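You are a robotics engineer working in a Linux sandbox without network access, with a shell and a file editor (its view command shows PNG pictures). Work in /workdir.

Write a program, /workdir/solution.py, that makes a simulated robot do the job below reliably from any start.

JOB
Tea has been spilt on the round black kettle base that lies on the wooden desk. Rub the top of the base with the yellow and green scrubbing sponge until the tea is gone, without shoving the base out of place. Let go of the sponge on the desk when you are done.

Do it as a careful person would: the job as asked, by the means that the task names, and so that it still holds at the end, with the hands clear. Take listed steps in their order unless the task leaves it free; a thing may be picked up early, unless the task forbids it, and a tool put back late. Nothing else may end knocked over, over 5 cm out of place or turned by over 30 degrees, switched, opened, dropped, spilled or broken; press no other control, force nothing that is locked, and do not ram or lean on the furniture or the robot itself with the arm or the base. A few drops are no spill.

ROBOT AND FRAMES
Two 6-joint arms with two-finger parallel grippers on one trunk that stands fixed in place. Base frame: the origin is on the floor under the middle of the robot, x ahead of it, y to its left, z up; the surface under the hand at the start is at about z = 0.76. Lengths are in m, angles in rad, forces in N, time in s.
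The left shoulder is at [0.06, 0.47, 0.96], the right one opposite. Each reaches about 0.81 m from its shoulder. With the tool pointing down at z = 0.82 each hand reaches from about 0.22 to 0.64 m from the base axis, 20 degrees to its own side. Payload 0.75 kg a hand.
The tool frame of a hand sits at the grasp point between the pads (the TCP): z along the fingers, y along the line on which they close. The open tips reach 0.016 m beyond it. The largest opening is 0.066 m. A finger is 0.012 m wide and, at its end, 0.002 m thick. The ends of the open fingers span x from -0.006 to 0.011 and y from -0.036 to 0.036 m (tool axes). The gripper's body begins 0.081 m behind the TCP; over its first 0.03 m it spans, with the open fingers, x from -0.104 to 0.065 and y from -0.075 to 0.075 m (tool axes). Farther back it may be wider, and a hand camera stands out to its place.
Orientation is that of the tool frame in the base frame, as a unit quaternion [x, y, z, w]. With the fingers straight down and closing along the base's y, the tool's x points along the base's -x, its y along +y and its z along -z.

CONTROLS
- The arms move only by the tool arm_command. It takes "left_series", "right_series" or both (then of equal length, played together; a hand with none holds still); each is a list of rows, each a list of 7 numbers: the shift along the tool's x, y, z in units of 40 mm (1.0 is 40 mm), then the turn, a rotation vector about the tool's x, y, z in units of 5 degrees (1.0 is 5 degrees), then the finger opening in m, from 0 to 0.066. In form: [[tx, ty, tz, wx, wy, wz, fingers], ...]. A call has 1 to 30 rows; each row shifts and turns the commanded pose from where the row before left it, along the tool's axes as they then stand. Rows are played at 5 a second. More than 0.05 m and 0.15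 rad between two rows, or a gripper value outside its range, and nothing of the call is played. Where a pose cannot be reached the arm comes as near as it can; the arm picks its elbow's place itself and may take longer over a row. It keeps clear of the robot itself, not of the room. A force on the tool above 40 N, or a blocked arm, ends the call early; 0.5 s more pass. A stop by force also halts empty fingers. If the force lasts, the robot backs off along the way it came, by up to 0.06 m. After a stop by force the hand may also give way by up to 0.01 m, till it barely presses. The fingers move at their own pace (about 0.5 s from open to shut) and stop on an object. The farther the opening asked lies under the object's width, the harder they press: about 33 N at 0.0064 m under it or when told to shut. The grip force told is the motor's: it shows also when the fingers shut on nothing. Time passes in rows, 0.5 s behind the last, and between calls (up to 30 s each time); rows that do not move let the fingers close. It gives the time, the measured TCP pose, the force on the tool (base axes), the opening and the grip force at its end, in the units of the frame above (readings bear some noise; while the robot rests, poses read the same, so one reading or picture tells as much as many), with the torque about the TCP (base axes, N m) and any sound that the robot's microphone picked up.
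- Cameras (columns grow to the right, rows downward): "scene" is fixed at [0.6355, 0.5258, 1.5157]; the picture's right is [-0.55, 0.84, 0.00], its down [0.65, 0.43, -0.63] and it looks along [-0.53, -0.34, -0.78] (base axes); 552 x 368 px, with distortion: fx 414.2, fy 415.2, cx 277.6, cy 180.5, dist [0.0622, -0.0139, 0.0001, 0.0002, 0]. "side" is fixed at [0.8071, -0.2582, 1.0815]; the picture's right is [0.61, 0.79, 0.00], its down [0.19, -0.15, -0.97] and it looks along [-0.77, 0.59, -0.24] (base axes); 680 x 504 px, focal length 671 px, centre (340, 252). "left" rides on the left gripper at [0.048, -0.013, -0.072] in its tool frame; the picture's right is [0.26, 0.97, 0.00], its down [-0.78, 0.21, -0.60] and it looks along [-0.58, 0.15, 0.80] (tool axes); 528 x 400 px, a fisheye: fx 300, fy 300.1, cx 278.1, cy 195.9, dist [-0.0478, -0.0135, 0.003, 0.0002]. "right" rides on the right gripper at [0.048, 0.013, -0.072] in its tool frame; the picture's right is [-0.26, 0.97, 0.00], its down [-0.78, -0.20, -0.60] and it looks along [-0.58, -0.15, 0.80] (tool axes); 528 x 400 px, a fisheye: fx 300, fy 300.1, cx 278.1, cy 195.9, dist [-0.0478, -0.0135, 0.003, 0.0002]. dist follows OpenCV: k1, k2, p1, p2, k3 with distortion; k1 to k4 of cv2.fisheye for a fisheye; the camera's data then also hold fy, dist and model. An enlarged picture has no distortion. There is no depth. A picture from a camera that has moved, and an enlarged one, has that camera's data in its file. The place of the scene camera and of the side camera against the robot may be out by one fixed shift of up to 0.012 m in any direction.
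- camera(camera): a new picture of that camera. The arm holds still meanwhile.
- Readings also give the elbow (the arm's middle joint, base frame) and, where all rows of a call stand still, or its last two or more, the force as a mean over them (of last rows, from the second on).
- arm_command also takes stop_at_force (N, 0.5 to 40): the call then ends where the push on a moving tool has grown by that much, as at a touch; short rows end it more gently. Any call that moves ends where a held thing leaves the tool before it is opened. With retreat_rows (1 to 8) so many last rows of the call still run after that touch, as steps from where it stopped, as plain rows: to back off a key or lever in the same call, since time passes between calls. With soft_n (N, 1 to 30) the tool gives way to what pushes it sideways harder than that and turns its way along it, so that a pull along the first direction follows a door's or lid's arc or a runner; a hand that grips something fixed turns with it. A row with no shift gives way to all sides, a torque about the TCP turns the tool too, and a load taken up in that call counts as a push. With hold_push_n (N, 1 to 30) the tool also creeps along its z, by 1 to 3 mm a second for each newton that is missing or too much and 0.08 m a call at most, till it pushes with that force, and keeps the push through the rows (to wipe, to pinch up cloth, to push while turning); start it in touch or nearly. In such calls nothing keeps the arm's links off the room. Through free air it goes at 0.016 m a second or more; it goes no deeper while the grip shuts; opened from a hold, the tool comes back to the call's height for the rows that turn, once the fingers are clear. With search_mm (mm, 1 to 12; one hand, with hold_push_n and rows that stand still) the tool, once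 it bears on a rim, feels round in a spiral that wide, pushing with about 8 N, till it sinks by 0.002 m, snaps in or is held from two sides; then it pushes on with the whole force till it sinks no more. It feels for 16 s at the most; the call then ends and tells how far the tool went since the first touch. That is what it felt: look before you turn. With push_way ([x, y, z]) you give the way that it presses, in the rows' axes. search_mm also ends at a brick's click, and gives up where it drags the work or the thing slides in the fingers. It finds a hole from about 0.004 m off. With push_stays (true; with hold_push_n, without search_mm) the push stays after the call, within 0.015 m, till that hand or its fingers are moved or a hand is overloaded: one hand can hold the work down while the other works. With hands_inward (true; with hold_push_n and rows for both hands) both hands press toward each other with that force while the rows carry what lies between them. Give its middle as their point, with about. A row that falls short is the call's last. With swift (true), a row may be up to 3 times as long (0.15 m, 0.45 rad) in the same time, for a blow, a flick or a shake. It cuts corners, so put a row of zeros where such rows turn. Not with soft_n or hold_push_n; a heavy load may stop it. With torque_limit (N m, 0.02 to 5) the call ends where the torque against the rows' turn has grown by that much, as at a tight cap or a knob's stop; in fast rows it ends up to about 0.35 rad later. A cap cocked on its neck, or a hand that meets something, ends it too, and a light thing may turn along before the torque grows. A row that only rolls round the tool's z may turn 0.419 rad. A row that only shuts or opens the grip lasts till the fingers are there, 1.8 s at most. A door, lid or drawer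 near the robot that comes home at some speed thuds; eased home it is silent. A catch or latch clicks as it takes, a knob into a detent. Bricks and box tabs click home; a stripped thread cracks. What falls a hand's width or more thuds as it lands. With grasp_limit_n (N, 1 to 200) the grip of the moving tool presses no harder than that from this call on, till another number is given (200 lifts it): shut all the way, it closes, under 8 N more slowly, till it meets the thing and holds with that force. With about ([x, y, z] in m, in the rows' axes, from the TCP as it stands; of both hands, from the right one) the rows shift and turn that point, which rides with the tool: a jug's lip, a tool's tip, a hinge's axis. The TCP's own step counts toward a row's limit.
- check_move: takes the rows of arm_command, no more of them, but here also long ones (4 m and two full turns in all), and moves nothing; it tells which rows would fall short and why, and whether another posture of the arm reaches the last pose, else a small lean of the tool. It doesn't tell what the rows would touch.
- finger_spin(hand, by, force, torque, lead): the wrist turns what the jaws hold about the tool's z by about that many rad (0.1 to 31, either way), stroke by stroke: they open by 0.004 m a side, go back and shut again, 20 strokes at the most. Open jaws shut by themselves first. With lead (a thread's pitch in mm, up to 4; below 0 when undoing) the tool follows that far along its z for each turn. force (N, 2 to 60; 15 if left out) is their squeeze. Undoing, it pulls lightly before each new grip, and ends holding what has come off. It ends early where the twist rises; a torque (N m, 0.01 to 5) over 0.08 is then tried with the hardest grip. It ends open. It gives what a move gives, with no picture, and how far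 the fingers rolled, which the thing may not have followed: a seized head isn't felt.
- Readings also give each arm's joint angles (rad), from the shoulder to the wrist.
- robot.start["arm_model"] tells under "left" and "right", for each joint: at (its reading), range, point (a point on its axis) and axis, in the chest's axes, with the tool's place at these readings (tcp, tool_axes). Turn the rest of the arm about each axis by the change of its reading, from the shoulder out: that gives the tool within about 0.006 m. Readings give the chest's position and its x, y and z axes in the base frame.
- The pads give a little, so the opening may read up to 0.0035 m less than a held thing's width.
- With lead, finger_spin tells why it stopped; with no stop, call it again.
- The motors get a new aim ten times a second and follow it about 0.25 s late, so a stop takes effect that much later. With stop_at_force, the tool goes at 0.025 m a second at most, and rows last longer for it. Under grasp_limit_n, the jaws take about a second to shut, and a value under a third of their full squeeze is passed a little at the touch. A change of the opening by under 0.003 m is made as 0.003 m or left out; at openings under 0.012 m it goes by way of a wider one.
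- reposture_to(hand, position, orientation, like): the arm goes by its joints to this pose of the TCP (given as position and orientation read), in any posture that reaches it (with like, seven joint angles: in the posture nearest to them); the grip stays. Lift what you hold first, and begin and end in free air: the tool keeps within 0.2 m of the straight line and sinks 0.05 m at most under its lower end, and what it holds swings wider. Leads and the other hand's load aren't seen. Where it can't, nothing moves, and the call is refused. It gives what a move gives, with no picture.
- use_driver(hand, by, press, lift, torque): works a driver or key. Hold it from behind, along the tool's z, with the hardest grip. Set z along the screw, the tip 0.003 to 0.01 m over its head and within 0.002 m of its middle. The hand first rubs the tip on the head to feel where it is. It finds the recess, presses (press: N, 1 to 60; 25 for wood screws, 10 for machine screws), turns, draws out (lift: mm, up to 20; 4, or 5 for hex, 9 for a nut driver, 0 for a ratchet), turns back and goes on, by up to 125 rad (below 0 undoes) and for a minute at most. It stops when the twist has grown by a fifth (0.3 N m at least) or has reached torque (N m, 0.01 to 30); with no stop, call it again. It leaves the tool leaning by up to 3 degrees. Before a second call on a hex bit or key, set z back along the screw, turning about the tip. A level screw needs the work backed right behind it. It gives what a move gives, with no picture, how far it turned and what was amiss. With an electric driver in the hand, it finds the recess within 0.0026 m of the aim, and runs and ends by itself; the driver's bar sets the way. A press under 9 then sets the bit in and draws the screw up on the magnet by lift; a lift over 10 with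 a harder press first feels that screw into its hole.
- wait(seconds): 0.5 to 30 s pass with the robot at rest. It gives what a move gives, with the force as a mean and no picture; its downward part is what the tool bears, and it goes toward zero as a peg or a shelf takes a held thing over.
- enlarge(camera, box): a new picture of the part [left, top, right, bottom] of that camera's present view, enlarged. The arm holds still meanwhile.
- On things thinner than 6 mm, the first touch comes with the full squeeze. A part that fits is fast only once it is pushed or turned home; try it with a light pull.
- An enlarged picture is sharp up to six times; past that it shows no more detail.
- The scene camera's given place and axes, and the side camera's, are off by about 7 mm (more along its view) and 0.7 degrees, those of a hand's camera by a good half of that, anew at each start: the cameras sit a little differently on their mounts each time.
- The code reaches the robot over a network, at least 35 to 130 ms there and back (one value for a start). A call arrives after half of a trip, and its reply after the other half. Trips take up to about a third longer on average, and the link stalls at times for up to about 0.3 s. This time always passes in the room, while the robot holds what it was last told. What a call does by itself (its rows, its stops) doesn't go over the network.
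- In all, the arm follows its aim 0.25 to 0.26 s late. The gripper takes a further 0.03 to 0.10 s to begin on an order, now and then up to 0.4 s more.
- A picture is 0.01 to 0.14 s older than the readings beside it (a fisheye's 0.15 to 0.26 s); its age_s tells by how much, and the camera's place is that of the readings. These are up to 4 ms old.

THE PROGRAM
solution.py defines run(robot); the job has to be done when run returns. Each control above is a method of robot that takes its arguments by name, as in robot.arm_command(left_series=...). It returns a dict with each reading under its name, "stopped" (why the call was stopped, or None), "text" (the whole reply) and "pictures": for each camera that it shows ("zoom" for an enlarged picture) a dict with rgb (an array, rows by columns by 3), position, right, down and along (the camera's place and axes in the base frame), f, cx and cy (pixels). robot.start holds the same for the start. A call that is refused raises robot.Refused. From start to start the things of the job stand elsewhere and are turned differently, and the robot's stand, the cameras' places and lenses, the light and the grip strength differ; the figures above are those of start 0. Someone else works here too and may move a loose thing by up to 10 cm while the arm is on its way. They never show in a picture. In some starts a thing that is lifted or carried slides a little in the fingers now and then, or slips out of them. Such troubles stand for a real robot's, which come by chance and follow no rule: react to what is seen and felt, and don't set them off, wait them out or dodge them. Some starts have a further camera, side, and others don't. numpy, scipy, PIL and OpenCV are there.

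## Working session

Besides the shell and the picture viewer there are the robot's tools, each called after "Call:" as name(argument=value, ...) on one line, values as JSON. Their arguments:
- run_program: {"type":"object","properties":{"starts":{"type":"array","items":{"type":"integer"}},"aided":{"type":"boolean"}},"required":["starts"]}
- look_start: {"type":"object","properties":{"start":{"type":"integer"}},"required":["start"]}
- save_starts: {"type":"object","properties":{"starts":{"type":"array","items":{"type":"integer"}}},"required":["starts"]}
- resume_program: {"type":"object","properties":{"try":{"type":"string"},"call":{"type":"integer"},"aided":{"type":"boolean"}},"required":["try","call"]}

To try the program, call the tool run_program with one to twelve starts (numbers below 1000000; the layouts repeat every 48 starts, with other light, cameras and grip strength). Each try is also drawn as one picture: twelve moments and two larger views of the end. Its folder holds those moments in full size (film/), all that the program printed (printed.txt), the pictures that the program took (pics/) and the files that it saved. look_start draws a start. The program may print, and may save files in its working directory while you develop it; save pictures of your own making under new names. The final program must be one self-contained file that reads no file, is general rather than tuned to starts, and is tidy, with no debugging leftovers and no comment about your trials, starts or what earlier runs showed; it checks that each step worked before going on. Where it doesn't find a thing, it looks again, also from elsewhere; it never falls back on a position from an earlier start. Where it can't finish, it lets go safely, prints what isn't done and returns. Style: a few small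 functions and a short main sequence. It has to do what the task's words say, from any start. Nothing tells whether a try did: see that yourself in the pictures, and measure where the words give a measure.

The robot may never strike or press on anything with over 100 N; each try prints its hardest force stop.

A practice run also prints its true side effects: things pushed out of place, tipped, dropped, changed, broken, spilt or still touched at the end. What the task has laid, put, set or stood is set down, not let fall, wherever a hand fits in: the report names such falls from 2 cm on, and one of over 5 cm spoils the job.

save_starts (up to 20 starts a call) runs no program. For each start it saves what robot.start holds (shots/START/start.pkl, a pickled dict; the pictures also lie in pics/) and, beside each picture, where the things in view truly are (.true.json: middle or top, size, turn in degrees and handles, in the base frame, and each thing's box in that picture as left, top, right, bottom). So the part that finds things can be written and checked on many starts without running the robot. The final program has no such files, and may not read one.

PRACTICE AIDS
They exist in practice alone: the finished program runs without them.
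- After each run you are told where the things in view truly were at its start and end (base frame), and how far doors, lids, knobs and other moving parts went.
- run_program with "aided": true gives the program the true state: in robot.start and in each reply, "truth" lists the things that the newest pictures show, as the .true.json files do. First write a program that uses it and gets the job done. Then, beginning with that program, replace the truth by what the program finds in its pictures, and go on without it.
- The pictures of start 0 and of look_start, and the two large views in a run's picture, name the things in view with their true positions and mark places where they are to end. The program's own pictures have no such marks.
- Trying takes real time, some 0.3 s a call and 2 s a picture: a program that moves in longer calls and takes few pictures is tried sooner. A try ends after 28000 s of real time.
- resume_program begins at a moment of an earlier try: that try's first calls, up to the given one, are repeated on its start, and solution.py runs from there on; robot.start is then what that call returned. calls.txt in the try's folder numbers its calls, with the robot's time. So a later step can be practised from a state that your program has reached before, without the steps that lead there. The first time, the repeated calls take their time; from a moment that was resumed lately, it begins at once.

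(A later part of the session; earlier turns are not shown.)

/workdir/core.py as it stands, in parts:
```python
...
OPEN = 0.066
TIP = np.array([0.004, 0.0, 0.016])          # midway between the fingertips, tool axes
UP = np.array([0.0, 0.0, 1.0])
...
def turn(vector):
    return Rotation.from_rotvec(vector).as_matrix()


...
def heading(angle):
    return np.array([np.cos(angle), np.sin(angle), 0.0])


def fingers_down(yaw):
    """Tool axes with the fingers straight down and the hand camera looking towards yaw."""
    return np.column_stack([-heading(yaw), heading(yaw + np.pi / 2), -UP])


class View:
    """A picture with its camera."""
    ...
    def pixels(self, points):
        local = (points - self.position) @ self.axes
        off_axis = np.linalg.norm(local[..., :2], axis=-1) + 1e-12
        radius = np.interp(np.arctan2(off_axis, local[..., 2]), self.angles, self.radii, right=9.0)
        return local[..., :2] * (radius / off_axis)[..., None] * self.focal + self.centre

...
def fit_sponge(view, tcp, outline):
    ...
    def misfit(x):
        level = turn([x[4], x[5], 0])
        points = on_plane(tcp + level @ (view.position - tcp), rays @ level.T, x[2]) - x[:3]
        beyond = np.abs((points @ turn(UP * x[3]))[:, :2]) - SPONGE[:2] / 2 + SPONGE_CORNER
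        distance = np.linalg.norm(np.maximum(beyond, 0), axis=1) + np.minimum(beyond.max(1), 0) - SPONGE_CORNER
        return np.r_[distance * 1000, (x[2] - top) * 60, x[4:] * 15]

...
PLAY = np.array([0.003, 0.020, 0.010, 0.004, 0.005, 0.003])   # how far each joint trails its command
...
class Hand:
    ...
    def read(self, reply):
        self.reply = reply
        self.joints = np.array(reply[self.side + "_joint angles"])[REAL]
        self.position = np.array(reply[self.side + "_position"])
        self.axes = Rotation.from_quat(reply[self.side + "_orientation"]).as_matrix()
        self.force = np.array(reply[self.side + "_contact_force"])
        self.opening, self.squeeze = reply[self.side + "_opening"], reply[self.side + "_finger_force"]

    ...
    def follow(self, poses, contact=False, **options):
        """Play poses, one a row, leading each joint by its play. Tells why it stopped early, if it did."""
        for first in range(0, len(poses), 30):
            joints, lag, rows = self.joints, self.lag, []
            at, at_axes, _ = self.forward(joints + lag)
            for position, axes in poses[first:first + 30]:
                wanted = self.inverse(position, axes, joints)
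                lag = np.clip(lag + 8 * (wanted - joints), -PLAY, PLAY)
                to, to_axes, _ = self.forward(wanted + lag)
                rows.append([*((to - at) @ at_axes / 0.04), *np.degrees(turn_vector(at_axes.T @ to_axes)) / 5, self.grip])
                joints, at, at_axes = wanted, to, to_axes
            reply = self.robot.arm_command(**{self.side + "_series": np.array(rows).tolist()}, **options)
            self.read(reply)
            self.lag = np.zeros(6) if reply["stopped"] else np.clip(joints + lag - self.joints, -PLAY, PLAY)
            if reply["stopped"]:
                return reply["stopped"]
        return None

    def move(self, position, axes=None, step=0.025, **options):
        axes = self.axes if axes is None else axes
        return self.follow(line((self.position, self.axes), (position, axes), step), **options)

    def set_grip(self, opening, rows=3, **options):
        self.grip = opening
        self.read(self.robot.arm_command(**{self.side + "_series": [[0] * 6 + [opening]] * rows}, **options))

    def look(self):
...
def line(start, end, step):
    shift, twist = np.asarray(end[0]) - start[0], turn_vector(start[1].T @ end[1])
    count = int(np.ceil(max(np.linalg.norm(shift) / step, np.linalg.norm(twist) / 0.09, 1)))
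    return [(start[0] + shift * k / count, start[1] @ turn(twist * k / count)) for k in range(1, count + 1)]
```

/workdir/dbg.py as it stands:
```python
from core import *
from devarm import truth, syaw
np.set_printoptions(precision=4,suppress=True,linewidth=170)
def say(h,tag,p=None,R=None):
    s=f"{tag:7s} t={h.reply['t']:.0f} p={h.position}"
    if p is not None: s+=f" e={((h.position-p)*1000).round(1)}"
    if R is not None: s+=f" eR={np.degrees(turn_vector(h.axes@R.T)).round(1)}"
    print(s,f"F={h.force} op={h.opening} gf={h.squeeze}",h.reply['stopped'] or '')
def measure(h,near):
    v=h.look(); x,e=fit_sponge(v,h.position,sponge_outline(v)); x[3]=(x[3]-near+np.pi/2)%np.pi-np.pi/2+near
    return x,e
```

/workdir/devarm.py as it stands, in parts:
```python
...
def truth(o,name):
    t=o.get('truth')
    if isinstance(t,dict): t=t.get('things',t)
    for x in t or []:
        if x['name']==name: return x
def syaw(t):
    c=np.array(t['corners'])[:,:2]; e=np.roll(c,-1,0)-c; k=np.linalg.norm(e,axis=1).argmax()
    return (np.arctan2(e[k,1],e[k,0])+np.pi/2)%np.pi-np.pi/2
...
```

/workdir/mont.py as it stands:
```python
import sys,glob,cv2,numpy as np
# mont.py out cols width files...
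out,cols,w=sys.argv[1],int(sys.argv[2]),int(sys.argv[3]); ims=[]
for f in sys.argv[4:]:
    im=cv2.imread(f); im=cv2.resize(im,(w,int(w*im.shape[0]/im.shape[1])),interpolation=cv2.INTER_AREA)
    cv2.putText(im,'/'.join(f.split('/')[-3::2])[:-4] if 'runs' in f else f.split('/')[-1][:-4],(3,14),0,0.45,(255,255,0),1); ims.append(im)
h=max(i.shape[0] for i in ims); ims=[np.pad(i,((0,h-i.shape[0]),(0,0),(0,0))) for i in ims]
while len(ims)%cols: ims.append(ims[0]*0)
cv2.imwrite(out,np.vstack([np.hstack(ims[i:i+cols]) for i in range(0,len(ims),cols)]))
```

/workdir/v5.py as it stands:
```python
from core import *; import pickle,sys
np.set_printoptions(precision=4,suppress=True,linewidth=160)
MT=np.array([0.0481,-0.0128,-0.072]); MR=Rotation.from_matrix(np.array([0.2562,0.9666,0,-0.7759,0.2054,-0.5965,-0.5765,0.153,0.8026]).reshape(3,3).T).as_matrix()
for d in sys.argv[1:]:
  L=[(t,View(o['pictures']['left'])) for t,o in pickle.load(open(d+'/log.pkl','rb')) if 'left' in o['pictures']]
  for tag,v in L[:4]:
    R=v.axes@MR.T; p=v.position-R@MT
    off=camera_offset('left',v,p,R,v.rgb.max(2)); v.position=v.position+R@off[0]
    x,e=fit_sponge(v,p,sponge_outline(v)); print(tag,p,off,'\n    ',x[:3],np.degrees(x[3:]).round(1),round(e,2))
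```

View /workdir/my/a.png

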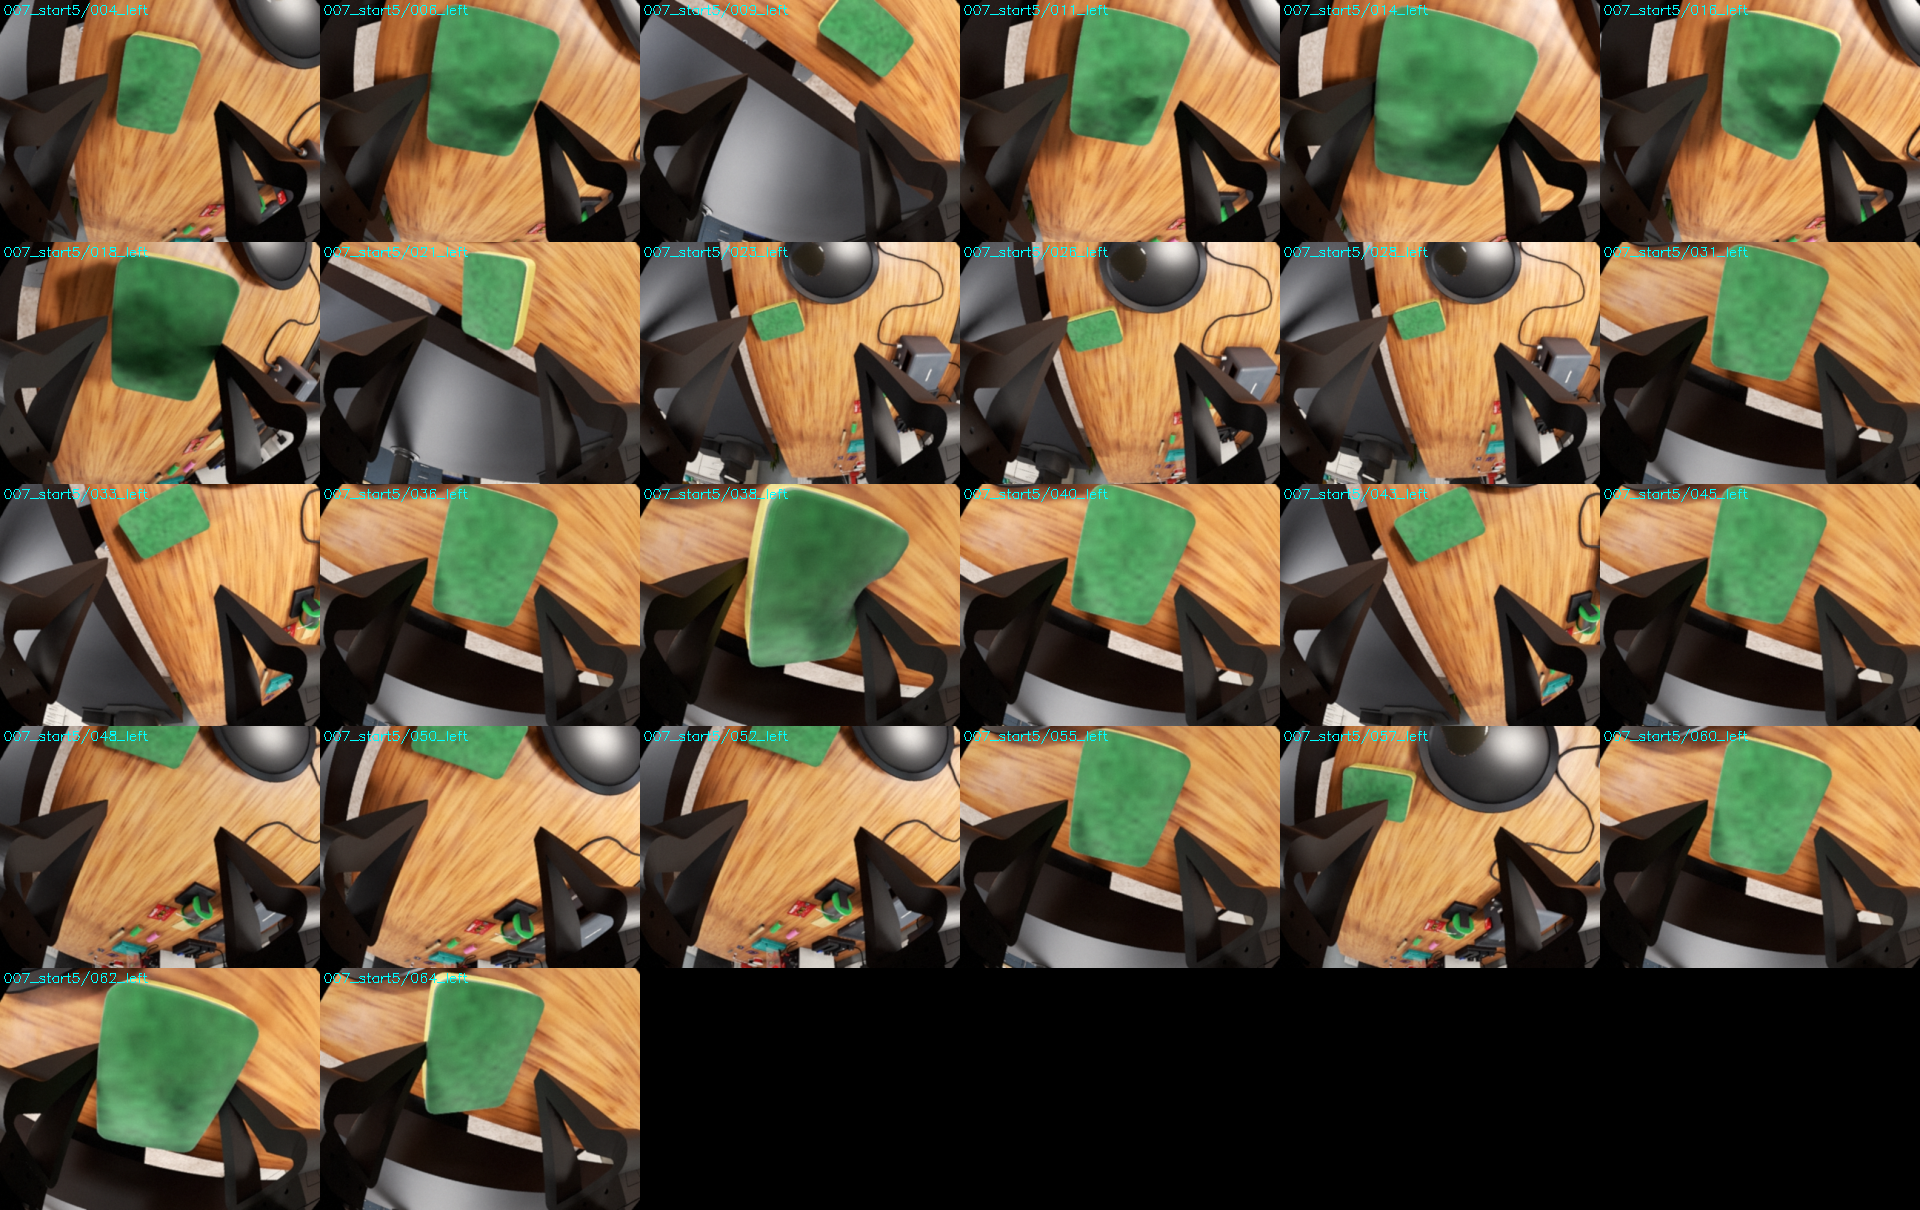

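```bash
cd /workdir; python3 - <<'E'
s=open('core.py').read()
s=s.replace("""        return np.r_[distance * 1000, (x[2] - top) * 60, x[4:] * 15]""","""        return np.r_[distance * 100 / (view.position[2] - x[2]), (x[2] - top) * 60, x[4:] * 15]""")
s=s.replace("""            self.read(reply)
            self.lag = np.zeros(6) if reply["stopped"] else np.clip(joints + lag - self.joints, -PLAY, PLAY)
            if reply["stopped"]:
                return reply["stopped"]
""","""            before = self.joints
            self.read(reply)
            if reply["stopped"]:
                self.lag = np.zeros(6)
                return reply["stopped"]
            dragged = (self.joints - before) * np.sign(lag) > 0.004
            self.lag = np.where(dragged, np.sign(lag) * PLAY, np.clip(joints + lag - self.joints, -PLAY, PLAY))
""")
open('core.py','w').write(s)
E
python3 v5.py runs/005_start3 | grep -v array
cat >> dbg.py <<'E'
def tr(h,tag=''):
    h.look(); t=truth(h.shot,'sponge'); b=truth(h.shot,'kettle base')
    print('   ',tag,'sponge',t and (t['centre'],t['top_z']),'base',b and (b['centre'],b['yaw'],b['tilt']))
def enter(a,x,y,depth=0.022,along=0.0):
    for i in range(4):
        R=turn([x[4],x[5],0]).T@fingers_down(x[3]); p=x[:3]+UP*0.030+heading(x[3])*(0.004+along)
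        if i and abs((a.position-p)@heading(x[3]+np.pi/2))<0.0007: break
        a.move(p,R,step=0.012); say(a,'over',p,R)
        x,e=measure(a,y); print('    ',x[:3],np.degrees(x[3:]).round(1),round(e,2))
    p=p-UP*(0.014+depth); a.move(p,R,step=0.006); say(a,'in',p,R); tr(a)
    return p,R,x
E
cat > solution.py <<'E'
import sys; sys.path.insert(0,'/workdir')
from dbg import *
def run(robot):
    b=Hand(robot,'right'); b.move([0.28,-0.36,1.05])
    a=Hand(robot,'left')
    sp=truth(robot.start,'sponge'); c=np.array(sp['centre']); y=syaw(sp)
    a.move(c*[1,1,0]+[0,0,0.87]-0.02*heading(y),fingers_down(y))
    x,e=measure(a,y); print(x[:3],np.degrees(x[3:]),e,a.offset)
    p,R,x=enter(a,x,y)
    for g in (0.05,0.04,0.03):
        a.set_grip(g); say(a,'grip'); tr(a)
    a.move(p+UP*0.04,R,step=0.012); say(a,'up'); tr(a); robot.enlarge(camera='side',box=[150,200,450,430])
    a.move(p,R,step=0.008); say(a,'down',p); tr(a)
    a.set_grip(OPEN); say(a,'open'); tr(a)
    for k in range(1,5):
        a.move(p+UP*0.01*k,R,step=0.005); say(a,'rise'); tr(a)
E
```

```text
     [0.2866 0.0245 0.7901] [178.7  -0.6  -0. ] 0.1
     [0.2891 0.0301 0.7914] [179.    0.   -0.5] 0.12
     [0.2889 0.0308 0.791 ] [178.9   0.4  -0.1] 0.27
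     [0.29   0.0315 0.7893] [178.8   2.8   1.8] 1.93
```

Call:
run_program(starts=[3], aided=true)

```text
start 3: the program ran to its end; ended at 27 s after 30 calls; force stops 0; side effects: none; picture: runs/008_start3/film.png
truly, at the start (base frame, m): sponge middle [0.29, 0.03, 0.776]; gooseneck holder middle [0.493, 0.389, 0.801], turned -90.0 degrees; soldering iron middle [0.591, 0.463, 0.869], turned -6.0 degrees; kettle base middle [0.44, 0.12, 0.771], turned -90.0 degrees; usb stick middle [0.534, 0.449, 0.764], turned 110.0 degrees; parts bag middle [0.635, 0.29, 0.77], turned -75.0 degrees; iron cord middle [0.604, 0.127, 0.795]; small measuring cup middle [0.625, 0.415, 0.785], turned -90.0 degrees; needle-nose pliers middle [0.456, 0.498, 0.765], turned -140.0 degrees; cordless drill trigger middle [0.74, 0.357, 0.935], slid to -0.0 (shut 0.0, open 0.008); screwdriver middle [0.667, 0.506, 1.055], turned -90.0 degrees; cordless drill middle [0.74, 0.334, 0.885], turned 180.0 degrees; soldering station power switch middle [0.61, -0.154, 0.819], turned to -12.0 degrees (shut -12.0, open 12.0); drill chuck middle [0.74, 0.427, 0.982], turned to -0.0 degrees (shut 0.0, open 360.0); soldering station heat dial middle [0.606, -0.116, 0.788], turned to 0.0 degrees (shut 0.0, open 180.0); solder reel middle [0.562, -0.21, 0.796], turned -90.0 degrees
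truly, at the end (base frame, m): sponge middle [0.288, 0.034, 0.776]; kettle base middle [0.44, 0.12, 0.771], turned -90.0 degrees; iron cord middle [0.604, 0.127, 0.795]; soldering station heat dial middle [0.606, -0.116, 0.788], turned to 0.0 degrees (shut 0.0, open 180.0); solder reel middle [0.562, -0.21, 0.796], turned -90.0 degrees; flux brush middle [0.515, -0.51, 0.769], turned -90.0 degrees; lithium cell middle [0.548, -0.431, 0.769], turned -85.0 degrees; driver board middle [0.555, -0.31, 0.764], turned -82.0 degrees; soldering station middle [0.673, -0.11, 0.805], turned -90.0 degrees; test cradle clamp middle [0.6, -0.543, 0.847], turned to 105.0 degrees (shut 0.0, open 105.0); gooseneck holder middle [0.493, 0.389, 0.801], turned -90.0 degrees; parts bag middle [0.635, 0.29, 0.77], turned -75.0 degrees; lithium cell middle [0.61, -0.441, 0.769], turned -85.0 degrees
truly, parts that move: cordless drill trigger slides from 0 (shut) to 8 (open) mm: -0 at the start, -0 to -0 on the way, -0 at the end; soldering station power switch turns from -12 (shut) to 12 (open) degrees: -12 at the start, -12 to -12 on the way, -12 at the end; drill chuck turns from 0 (shut) to 360 (open) degrees: -0 at the start, -0 to -0 on the way, -0 at the end; soldering station heat dial turns from 0 (shut) to 180 (open) degrees: 0 at the start, 0 to 0 on the way, 0 at the end; test cradle clamp turns from 0 (shut) to 105 (open) degrees: 105 at the start, 105 to 105 on the way, 105 at the end
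[0.2871 0.0283 0.7902] [-1.2458 -0.2685 -0.2282] 0.10712759570103852 [-0.0014  0.0023  0.001 ]
over    t=8 p=[0.2911 0.0242 0.8191] e=[ 0.  -4.  -1.1] eR=[-0.3  0.1  0.3] F=[-8.6 15.4  3.3] op=0.066 gf=0.1 
     [0.2896 0.0309 0.7904] [-1.1  0.1 -0.5] 0.12
over    t=10 p=[0.2911 0.0309 0.8183] e=[-2.5  0.1 -2.1] eR=[0.4 0.2 0.3] F=[  9.3 -18.3  -3.2] op=0.066 gf=0.1 
     [0.289  0.0315 0.7935] [-1.   0.2 -0.1] 0.15
in      t=12 p=[0.2944 0.0303 0.7922] e=[ 1.4 -1.1  4.7] eR=[-0.6 -0.3 -0.2] F=[ 1.7 -5.9  7.2] op=0.066 gf=0.1 
     sponge ([0.29, 0.027, 0.78], 0.802) base ([0.44, 0.12, 0.771], -90.0, 0)
grip    t=13 p=[0.2941 0.03   0.7892] F=[ 2.1 -4.1  0.9] op=0.0495 gf=4.4 stopped in row 1 (left hand): the held thing left the tool; the commanded pose is now the measured one
     sponge ([0.29, 0.027, 0.779], 0.801) base ([0.44, 0.12, 0.771], -90.0, 0)
grip    t=14 p=[0.294  0.0297 0.7895] F=[ 0.1 -2.2  0.7] op=0.0393 gf=6.5 stopped in row 2 (left hand): the held thing left the tool; the commanded pose is now the measured one
     sponge ([0.29, 0.027, 0.779], 0.802) base ([0.44, 0.12, 0.771], -90.0, 0)
grip    t=16 p=[0.2933 0.0285 0.7904] F=[-3.3  5.6  1.7] op=0.0313 gf=8.5 
     sponge ([0.29, 0.025, 0.779], 0.803) base ([0.44, 0.12, 0.771], -90.0, 0)
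up      t=17 p=[0.2952 0.0283 0.8366] F=[-1.4  1.2 -8.5] op=0.0304 gf=5.5 
     sponge ([0.292, 0.022, 0.816], 0.846) base ([0.44, 0.12, 0.771], -90.0, 0)
down    t=20 p=[0.2923 0.0318 0.792 ] e=[-0.7  0.4  4.5] F=[-0.9  1.9 10. ] op=0.0306 gf=5.7 
     sponge ([0.289, 0.026, 0.78], 0.806) base ([0.44, 0.12, 0.771], -90.0, 0)
open    t=22 p=[0.2928 0.0304 0.7929] F=[-3.2  6.6 -0.2] op=0.0658 gf=1.1 
     sponge ([0.289, 0.015, 0.79], 0.825) base ([0.44, 0.12, 0.771], -90.0, 0)
rise    t=23 p=[0.293  0.033  0.7966] F=[  9.6 -16.6  -2.1] op=0.0657 gf=0.7 
     sponge ([0.289, 0.021, 0.788], 0.821) base ([0.44, 0.12, 0.771], -90.0, 0)
rise    t=24 p=[0.292  0.0309 0.805 ] F=[-0.6  1.4 -6.7] op=0.0655 gf=0.2 
     sponge ([0.288, 0.021, 0.79], 0.822) base ([0.44, 0.12, 0.771], -90.0, 0)
rise    t=26 p=[0.2932 0.0308 0.8175] F=[ 1.7 -4.7 -7.4] op=0.0655 gf=0.1 
     sponge ([0.288, 0.034, 0.776], 0.792) base ([0.44, 0.12, 0.771], -90.0, 0)
rise    t=27 p=[0.2927 0.0327 0.8268] F=[ 0.2 -1.  -8.2] op=0.0655 gf=0.1 
     sponge ([0.288, 0.034, 0.776], 0.792) base ([0.44, 0.12, 0.771], -90.0, 0)
```

```bash
cd /workdir; d=$(ls -d runs/* | tail -1); python3 mont.py my/a.png 5 380 $(ls $d/pics/*.png | grep -v /000_); cat $d/calls.txt | cut -d' ' -f1,4 | tr '\n' ';'
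```

```text
1 arm_command;2 arm_command;3 camera;4 arm_command;5 camera;6 arm_command;7 camera;8 arm_command;9 camera;10 arm_command;11 camera;12 arm_command;13 camera;14 arm_command;15 camera;16 arm_command;17 camera;18 enlarge;19 arm_command;20 camera;21 arm_command;22 camera;23 arm_command;24 camera;25 arm_command;26 camera;27 arm_command;28 camera;29 arm_command;30 camera;
```

View /workdir/my/a.png

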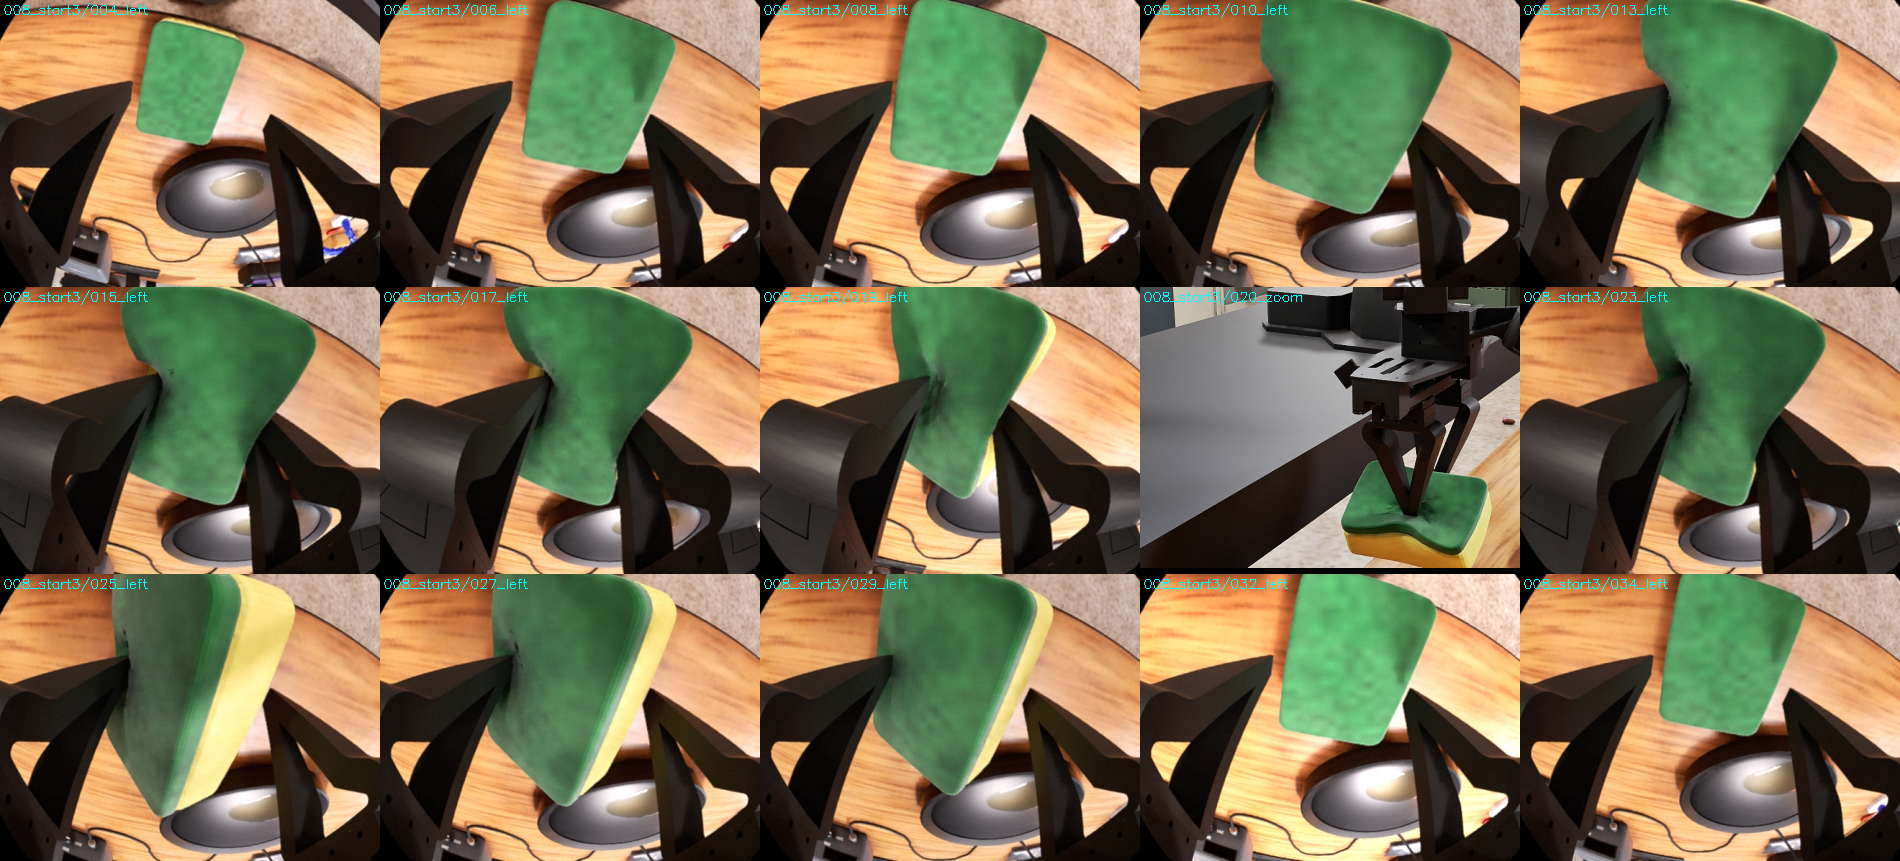

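```bash
cd /workdir; cat >> dbg.py <<'E'
def pose(x,sign,roll,side,depth,along=0.0):
    """lower fingertip 'side' beyond the sponge's flank (inward positive) and 'depth' under its top"""
    f=heading(x[3]); l=heading(x[3]+np.pi/2)*sign   # pushes along l
    true=turn(f*sign*roll)@fingers_down(x[3])
    tip=x[:3]+f*along+l*(side-OPEN/2)-UP*depth
    return tip-true@(TIP+[0,-sign*OPEN/2,0]), turn([x[4],x[5],0]).T@true
def enter2(a,x,y,sign=1,depth=0.020,along=0.0,roll=0.21,pics=True):
    for i in range(3):
        p,R=pose(x,sign,roll,-0.005,-0.012,along)
        if i and np.linalg.norm(a.position-p)<0.004: break
        a.move(p,R,step=0.012); say(a,'over',p,R)
        x,e=measure(a,y); print('    ',x[:3],np.degrees(x[3:]).round(1),round(e,2))
    P=lambda *k: pose(x,sign,*k,along)
    segs=[line((a.position,a.axes),P(roll,-0.005,0.006),0.006), line(P(roll,-0.005,0.006),P(roll,0.004,0.006),0.004),
          [P(roll*(1-k/5),0.004+0.001*k,0.006) for k in range(1,6)], line(P(0,0.009,0.006),P(0,0.011,depth),0.005)]
    if not pics: segs=[sum(segs,[])]
    for s in segs:
        a.follow(s); say(a,'seg',*s[-1]); tr(a)
    return *s[-1],x
E
cat > solution.py <<'E'
import sys; sys.path.insert(0,'/workdir')
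from dbg import *
def run(robot):
    b=Hand(robot,'right'); b.move([0.28,-0.36,1.05])
    a=Hand(robot,'left')
    sp=truth(robot.start,'sponge'); c=np.array(sp['centre']); y=syaw(sp)
    a.move(c*[1,1,0]+[0,0,0.87]-0.02*heading(y),fingers_down(y))
    x,e=measure(a,y); print(x[:3],np.degrees(x[3:]),e,a.offset)
    p,R,x=enter2(a,x,y,sign=-1)
    for g in (0.045,0.035):
        a.set_grip(g); say(a,'grip'); tr(a)
    a.move(p+UP*0.04,R,step=0.012); say(a,'up'); tr(a); robot.enlarge(camera='side',box=[150,200,450,430])
    a.move(p,R,step=0.008); say(a,'down',p); tr(a)
    a.set_grip(OPEN); say(a,'open'); tr(a)
    for k in range(1,4):
        a.move(p+UP*0.012*k,R,step=0.005); say(a,'rise'); tr(a)
E
cat > last.sh <<'E'
#!/bin/bash
# montage of the newest run's pictures
d=${3:-$(ls -d /workdir/runs/* | tail -1)}; python3 /workdir/mont.py /workdir/my/a.png ${1:-5} ${2:-380} $(ls $d/pics/*.png | grep -v /000_)
E
chmod +x last.sh
```

```text
(no output)
```

Call:
run_program(starts=[3], aided=true)

```text
start 3: the program ran to its end; ended at 30 s after 34 calls; force stops 0; side effects: sponge is still touched; picture: runs/009_start3/film.png
truly, at the start (base frame, m): sponge middle [0.29, 0.03, 0.776]; gooseneck holder middle [0.493, 0.389, 0.801], turned -90.0 degrees; soldering iron middle [0.591, 0.463, 0.869], turned -6.0 degrees; kettle base middle [0.44, 0.12, 0.771], turned -90.0 degrees; usb stick middle [0.534, 0.449, 0.764], turned 110.0 degrees; parts bag middle [0.635, 0.29, 0.77], turned -75.0 degrees; iron cord middle [0.604, 0.127, 0.795]; small measuring cup middle [0.625, 0.415, 0.785], turned -90.0 degrees; needle-nose pliers middle [0.456, 0.498, 0.765], turned -140.0 degrees; cordless drill trigger middle [0.74, 0.357, 0.935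], slid to -0.0 (shut 0.0, open 0.008); screwdriver middle [0.667, 0.506, 1.055], turned -90.0 degrees; cordless drill middle [0.74, 0.334, 0.885], turned 180.0 degrees; soldering station power switch middle [0.61, -0.154, 0.819], turned to -12.0 degrees (shut -12.0, open 12.0); drill chuck middle [0.74, 0.427, 0.982], turned to -0.0 degrees (shut 0.0, open 360.0); soldering station heat dial middle [0.606, -0.116, 0.788], turned to 0.0 degrees (shut 0.0, open 180.0); solder reel middle [0.562, -0.21, 0.796], turned -90.0 degrees
truly, at the end (base frame, m): sponge middle [0.286, 0.012, 0.787]; kettle base middle [0.44, 0.12, 0.771], turned -90.0 degrees; iron cord middle [0.604, 0.127, 0.795]; soldering station heat dial middle [0.606, -0.116, 0.788], turned to 0.0 degrees (shut 0.0, open 180.0); solder reel middle [0.562, -0.21, 0.796], turned -90.0 degrees; flux brush middle [0.515, -0.51, 0.769], turned -90.0 degrees; lithium cell middle [0.548, -0.431, 0.769], turned -85.0 degrees; driver board middle [0.555, -0.31, 0.764], turned -82.0 degrees; soldering station middle [0.673, -0.11, 0.805], turned -90.0 degrees; test cradle clamp middle [0.6, -0.543, 0.847], turned to 105.0 degrees (shut 0.0, open 105.0); parts bag middle [0.635, 0.29, 0.77], turned -75.0 degrees; lithium cell middle [0.61, -0.441, 0.769], turned -85.0 degrees; gooseneck holder middle [0.493, 0.389, 0.801], turned -90.0 degrees
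truly, parts that move: cordless drill trigger slides from 0 (shut) to 8 (open) mm: -0 at the start, -0 to -0 on the way, -0 at the end; soldering station power switch turns from -12 (shut) to 12 (open) degrees: -12 at the start, -12 to -12 on the way, -12 at the end; drill chuck turns from 0 (shut) to 360 (open) degrees: -0 at the start, -0 to -0 on the way, -0 at the end; soldering station heat dial turns from 0 (shut) to 180 (open) degrees: 0 at the start, 0 to 0 on the way, 0 at the end; test cradle clamp turns from 0 (shut) to 105 (open) degrees: 105 at the start, 105 to 105 on the way, 105 at the end
.5 -5. ] eR=[0.4 0.4 0.1] F=[  9.1 -15.5  -3.9] op=0.066 gf=0.1 
     [0.2898 0.0322 0.7917] [-1.  -0.   0.1] 0.13
over    t=10 p=[0.2942 0.0413 0.8265] e=[0.2 0.1 0.3] eR=[-0.1 -0.2 -0. ] F=[  8.8 -15.1  -6.1] op=0.066 gf=0.1 
     [0.2895 0.0316 0.7921] [-1.1 -0.  -0. ] 0.12
seg     t=12 p=[0.292  0.0408 0.8084] e=[-1.6  0.3 -0.2] eR=[-0.   0.1 -0.2] F=[ 1.9 -3.4  6.1] op=0.066 gf=0.0 
     sponge ([0.29, 0.03, 0.776], 0.792) base ([0.44, 0.12, 0.771], -90.0, 0)
seg     t=13 p=[0.2946 0.0319 0.81  ] e=[1.1 0.4 1.4] eR=[ 0.1  0.1 -0.1] F=[-8.5 14.4  1. ] op=0.066 gf=0.0 
     sponge ([0.29, 0.028, 0.776], 0.792) base ([0.44, 0.12, 0.771], -90.0, 0)
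seg     t=15 p=[0.2943 0.0215 0.8034] e=[ 1.  -1.   1.3] eR=[-0.1 -0.4  0.1] F=[-8.1 17.2  1.9] op=0.066 gf=0.0 
     sponge ([0.29, 0.022, 0.776], 0.792) base ([0.44, 0.12, 0.771], -90.0, 0)
seg     t=16 p=[0.2919 0.0197 0.7874] e=[-1.4 -0.8 -0.7] eR=[0.1 0.3 0.4] F=[-7.6 15.3  4.7] op=0.066 gf=0.1 
     sponge ([0.29, 0.02, 0.776], 0.792) base ([0.44, 0.12, 0.771], -90.0, 0)
grip    t=18 p=[0.293  0.0167 0.7872] F=[ 2.2 -5.9  0.6] op=0.0449 gf=5.6 stopped in row 2 (left hand): the held thing left the tool; the commanded pose is now the measured one
     sponge ([0.29, 0.017, 0.776], 0.792) base ([0.44, 0.12, 0.771], -90.0, 0)
grip    t=19 p=[0.293  0.0167 0.7872] F=[ 0.2 -2.   1.3] op=0.0338 gf=9.0 stopped in row 2 (left hand): the held thing left the tool; the commanded pose is now the measured one
     sponge ([0.29, 0.016, 0.776], 0.793) base ([0.44, 0.12, 0.771], -90.0, 0)
up      t=21 p=[0.2945 0.0223 0.834 ] F=[-1.3  1.  -8.3] op=0.0334 gf=8.2 
     sponge ([0.292, 0.022, 0.82], 0.838) base ([0.44, 0.12, 0.771], -90.0, 0)
down    t=23 p=[0.2911 0.0214 0.7889] e=[-2.2  0.9  0.8] F=[ 3.8 -3.7  6.6] op=0.0336 gf=9.4 
     sponge ([0.289, 0.021, 0.777], 0.793) base ([0.44, 0.12, 0.771], -90.0, 0)
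open    t=25 p=[0.2903 0.0215 0.7884] F=[ 2.1 -5.2 -0.3] op=0.0655 gf=0.1 
     sponge ([0.288, 0.021, 0.776], 0.792) base ([0.44, 0.12, 0.771], -90.0, 0)
rise    t=27 p=[0.2954 0.0204 0.7998] F=[-1.1  1.3 -9.5] op=0.0655 gf=0.1 
     sponge ([0.289, 0.02, 0.776], 0.792) base ([0.44, 0.12, 0.771], -90.0, 0)
rise    t=28 p=[0.293  0.0224 0.8092] F=[  9.3 -16.6  -6.4] op=0.0655 gf=0.2 
     sponge ([0.287, 0.021, 0.778], 0.796) base ([0.44, 0.12, 0.771], -90.0, 0)
rise    t=29 p=[0.2918 0.0188 0.826 ] F=[ 0.1  1.1 -8.8] op=0.0655 gf=0.0 
     sponge ([0.286, 0.012, 0.787], 0.813) base ([0.44, 0.12, 0.771], -90.0, 0)
```

```bash
cd /workdir; ./last.sh 6 320
```

```text
(no output)
```

View /workdir/my/a.png

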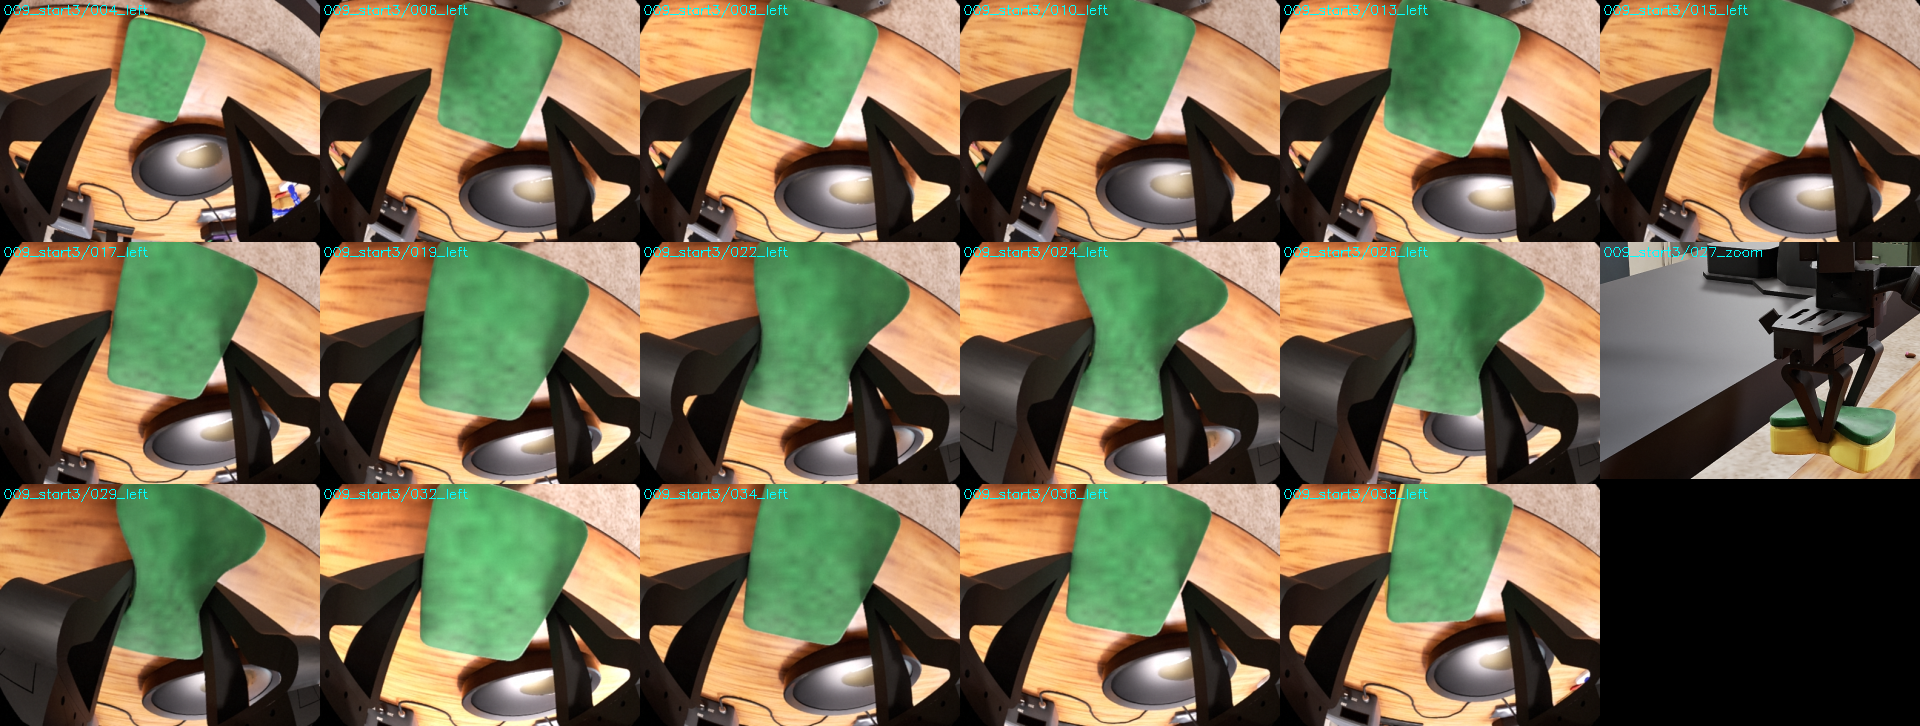

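```bash
cd /workdir; cat runs/009_start3/calls.txt | cut -d' ' -f1,4 | tr '\n' ';' | tail -c 260; cat >> dbg.py <<'E'
def zoom(h,cam,P,r=0.07):
    v=View(h.robot.camera(camera=cam)['pictures'][cam]) if cam not in zoom.c else zoom.c[cam]; zoom.c[cam]=v
    u=v.pixels(np.array(P,float)); k=r/np.linalg.norm(v.position-P)*v.focal[0]; H,W=v.rgb.shape[:2]
    h.robot.enlarge(camera=cam,box=[int(max(0,u[0]-k*1.3)),int(max(0,u[1]-k)),int(min(W,u[0]+k*1.3)),int(min(H,u[1]+k))])
zoom.c={}
E
cat > solution.py <<'E'
import sys; sys.path.insert(0,'/workdir')
from dbg import *
def run(robot):
    print(robot.start.keys())
    for c in ('side','scene'):
        v=View(robot.camera(camera=c)['pictures'][c]); P=np.array([0.287,0.02,0.795]); u=v.pixels(P); k=0.05/np.linalg.norm(v.position-P)*v.focal[0]
        robot.enlarge(camera=c,box=[int(u[0]-k*1.3),int(u[1]-k),int(u[0]+k*1.3),int(u[1]+k)])
    robot.enlarge(camera='left',box=[140,70,260,160])
    robot.wait(seconds=3); o=robot.camera(camera='left'); print(truth(o,'sponge'))
E
```

```text
4 arm_command;15 camera;16 arm_command;17 camera;18 arm_command;19 camera;20 arm_command;21 camera;22 arm_command;23 camera;24 enlarge;25 arm_command;26 camera;27 arm_command;28 camera;29 arm_command;30 camera;31 arm_command;32 camera;33 arm_command;34 camera;
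```

Call:
resume_program(try="009_start3", call=33, aided=true)

```text
start 3: the program ran to its end; ended at 34 s after 7 calls; force stops 0; side effects: sponge is still touched; picture: runs/010_start3/film.png
truly, at the start (base frame, m): sponge middle [0.29, 0.03, 0.776]; gooseneck holder middle [0.493, 0.389, 0.801], turned -90.0 degrees; soldering iron middle [0.591, 0.463, 0.869], turned -6.0 degrees; kettle base middle [0.44, 0.12, 0.771], turned -90.0 degrees; usb stick middle [0.534, 0.449, 0.764], turned 110.0 degrees; parts bag middle [0.635, 0.29, 0.77], turned -75.0 degrees; iron cord middle [0.604, 0.127, 0.795]; small measuring cup middle [0.625, 0.415, 0.785], turned -90.0 degrees; needle-nose pliers middle [0.456, 0.498, 0.765], turned -140.0 degrees; cordless drill trigger middle [0.74, 0.357, 0.935], slid to -0.0 (shut 0.0, open 0.008); screwdriver middle [0.667, 0.506, 1.055], turned -90.0 degrees; cordless drill middle [0.74, 0.334, 0.885], turned 180.0 degrees; soldering station power switch middle [0.61, -0.154, 0.819], turned to -12.0 degrees (shut -12.0, open 12.0); drill chuck middle [0.74, 0.427, 0.982], turned to -0.0 degrees (shut 0.0, open 360.0); soldering station heat dial middle [0.606, -0.116, 0.788], turned to 0.0 degrees (shut 0.0, open 180.0); solder reel middle [0.562, -0.21, 0.796], turned -90.0 degrees
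truly, at the end (base frame, m): sponge middle [0.286, 0.01, 0.788]; kettle base middle [0.44, 0.12, 0.771], turned -90.0 degrees; iron cord middle [0.604, 0.127, 0.795]; soldering station heat dial middle [0.606, -0.116, 0.788], turned to 0.0 degrees (shut 0.0, open 180.0); solder reel middle [0.562, -0.21, 0.796], turned -90.0 degrees; flux brush middle [0.515, -0.51, 0.769], turned -90.0 degrees; lithium cell middle [0.548, -0.431, 0.769], turned -85.0 degrees; driver board middle [0.555, -0.31, 0.764], turned -82.0 degrees; soldering station middle [0.673, -0.11, 0.805], turned -90.0 degrees; test cradle clamp middle [0.6, -0.543, 0.847], turned to 105.0 degrees (shut 0.0, open 105.0); parts bag middle [0.635, 0.29, 0.77], turned -75.0 degrees; lithium cell middle [0.61, -0.441, 0.769], turned -85.0 degrees; gooseneck holder middle [0.493, 0.389, 0.801], turned -90.0 degrees
truly, parts that move: cordless drill trigger slides from 0 (shut) to 8 (open) mm: -0 at the start, -0 to -0 on the way, -0 at the end; soldering station power switch turns from -12 (shut) to 12 (open) degrees: -12 at the start, -12 to -12 on the way, -12 at the end; drill chuck turns from 0 (shut) to 360 (open) degrees: -0 at the start, -0 to -0 on the way, -0 at the end; soldering station heat dial turns from 0 (shut) to 180 (open) degrees: 0 at the start, 0 to 0 on the way, 0 at the end; test cradle clamp turns from 0 (shut) to 105 (open) degrees: 105 at the start, 105 to 105 on the way, 105 at the end
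dict_keys(['stopped', 'text', 't', 'left_position', 'left_orientation', 'left_contact_force', 'left_torque', 'left_opening', 'left_finger_force', 'left_joint angles', 'left_elbow', 'right_position', 'right_orientation', 'right_contact_force', 'right_torque', 'right_opening', 'right_finger_force', 'right_joint angles', 'right_elbow', "left joints allow a turn about the tool's z of", 'chest position', 'chest axes', 'truth', 'pictures', 'arm_model'])
{'name': 'sponge', 'centre': [0.286, 0.01, 0.788], 'corners': [[0.332, -0.022, 0.79], [0.33, 0.044, 0.793], [0.24, 0.041, 0.786], [0.242, -0.024, 0.783]], 'top_z': 0.816}
```

```bash
cd /workdir; d=$(ls -d runs/* | tail -1); python3 mont.py my/a.png 4 480 $(ls $d/pics/*zoom.png | tail -3) $(ls $d/pics/*left.png | tail -1)
```

```text
(no output)
```

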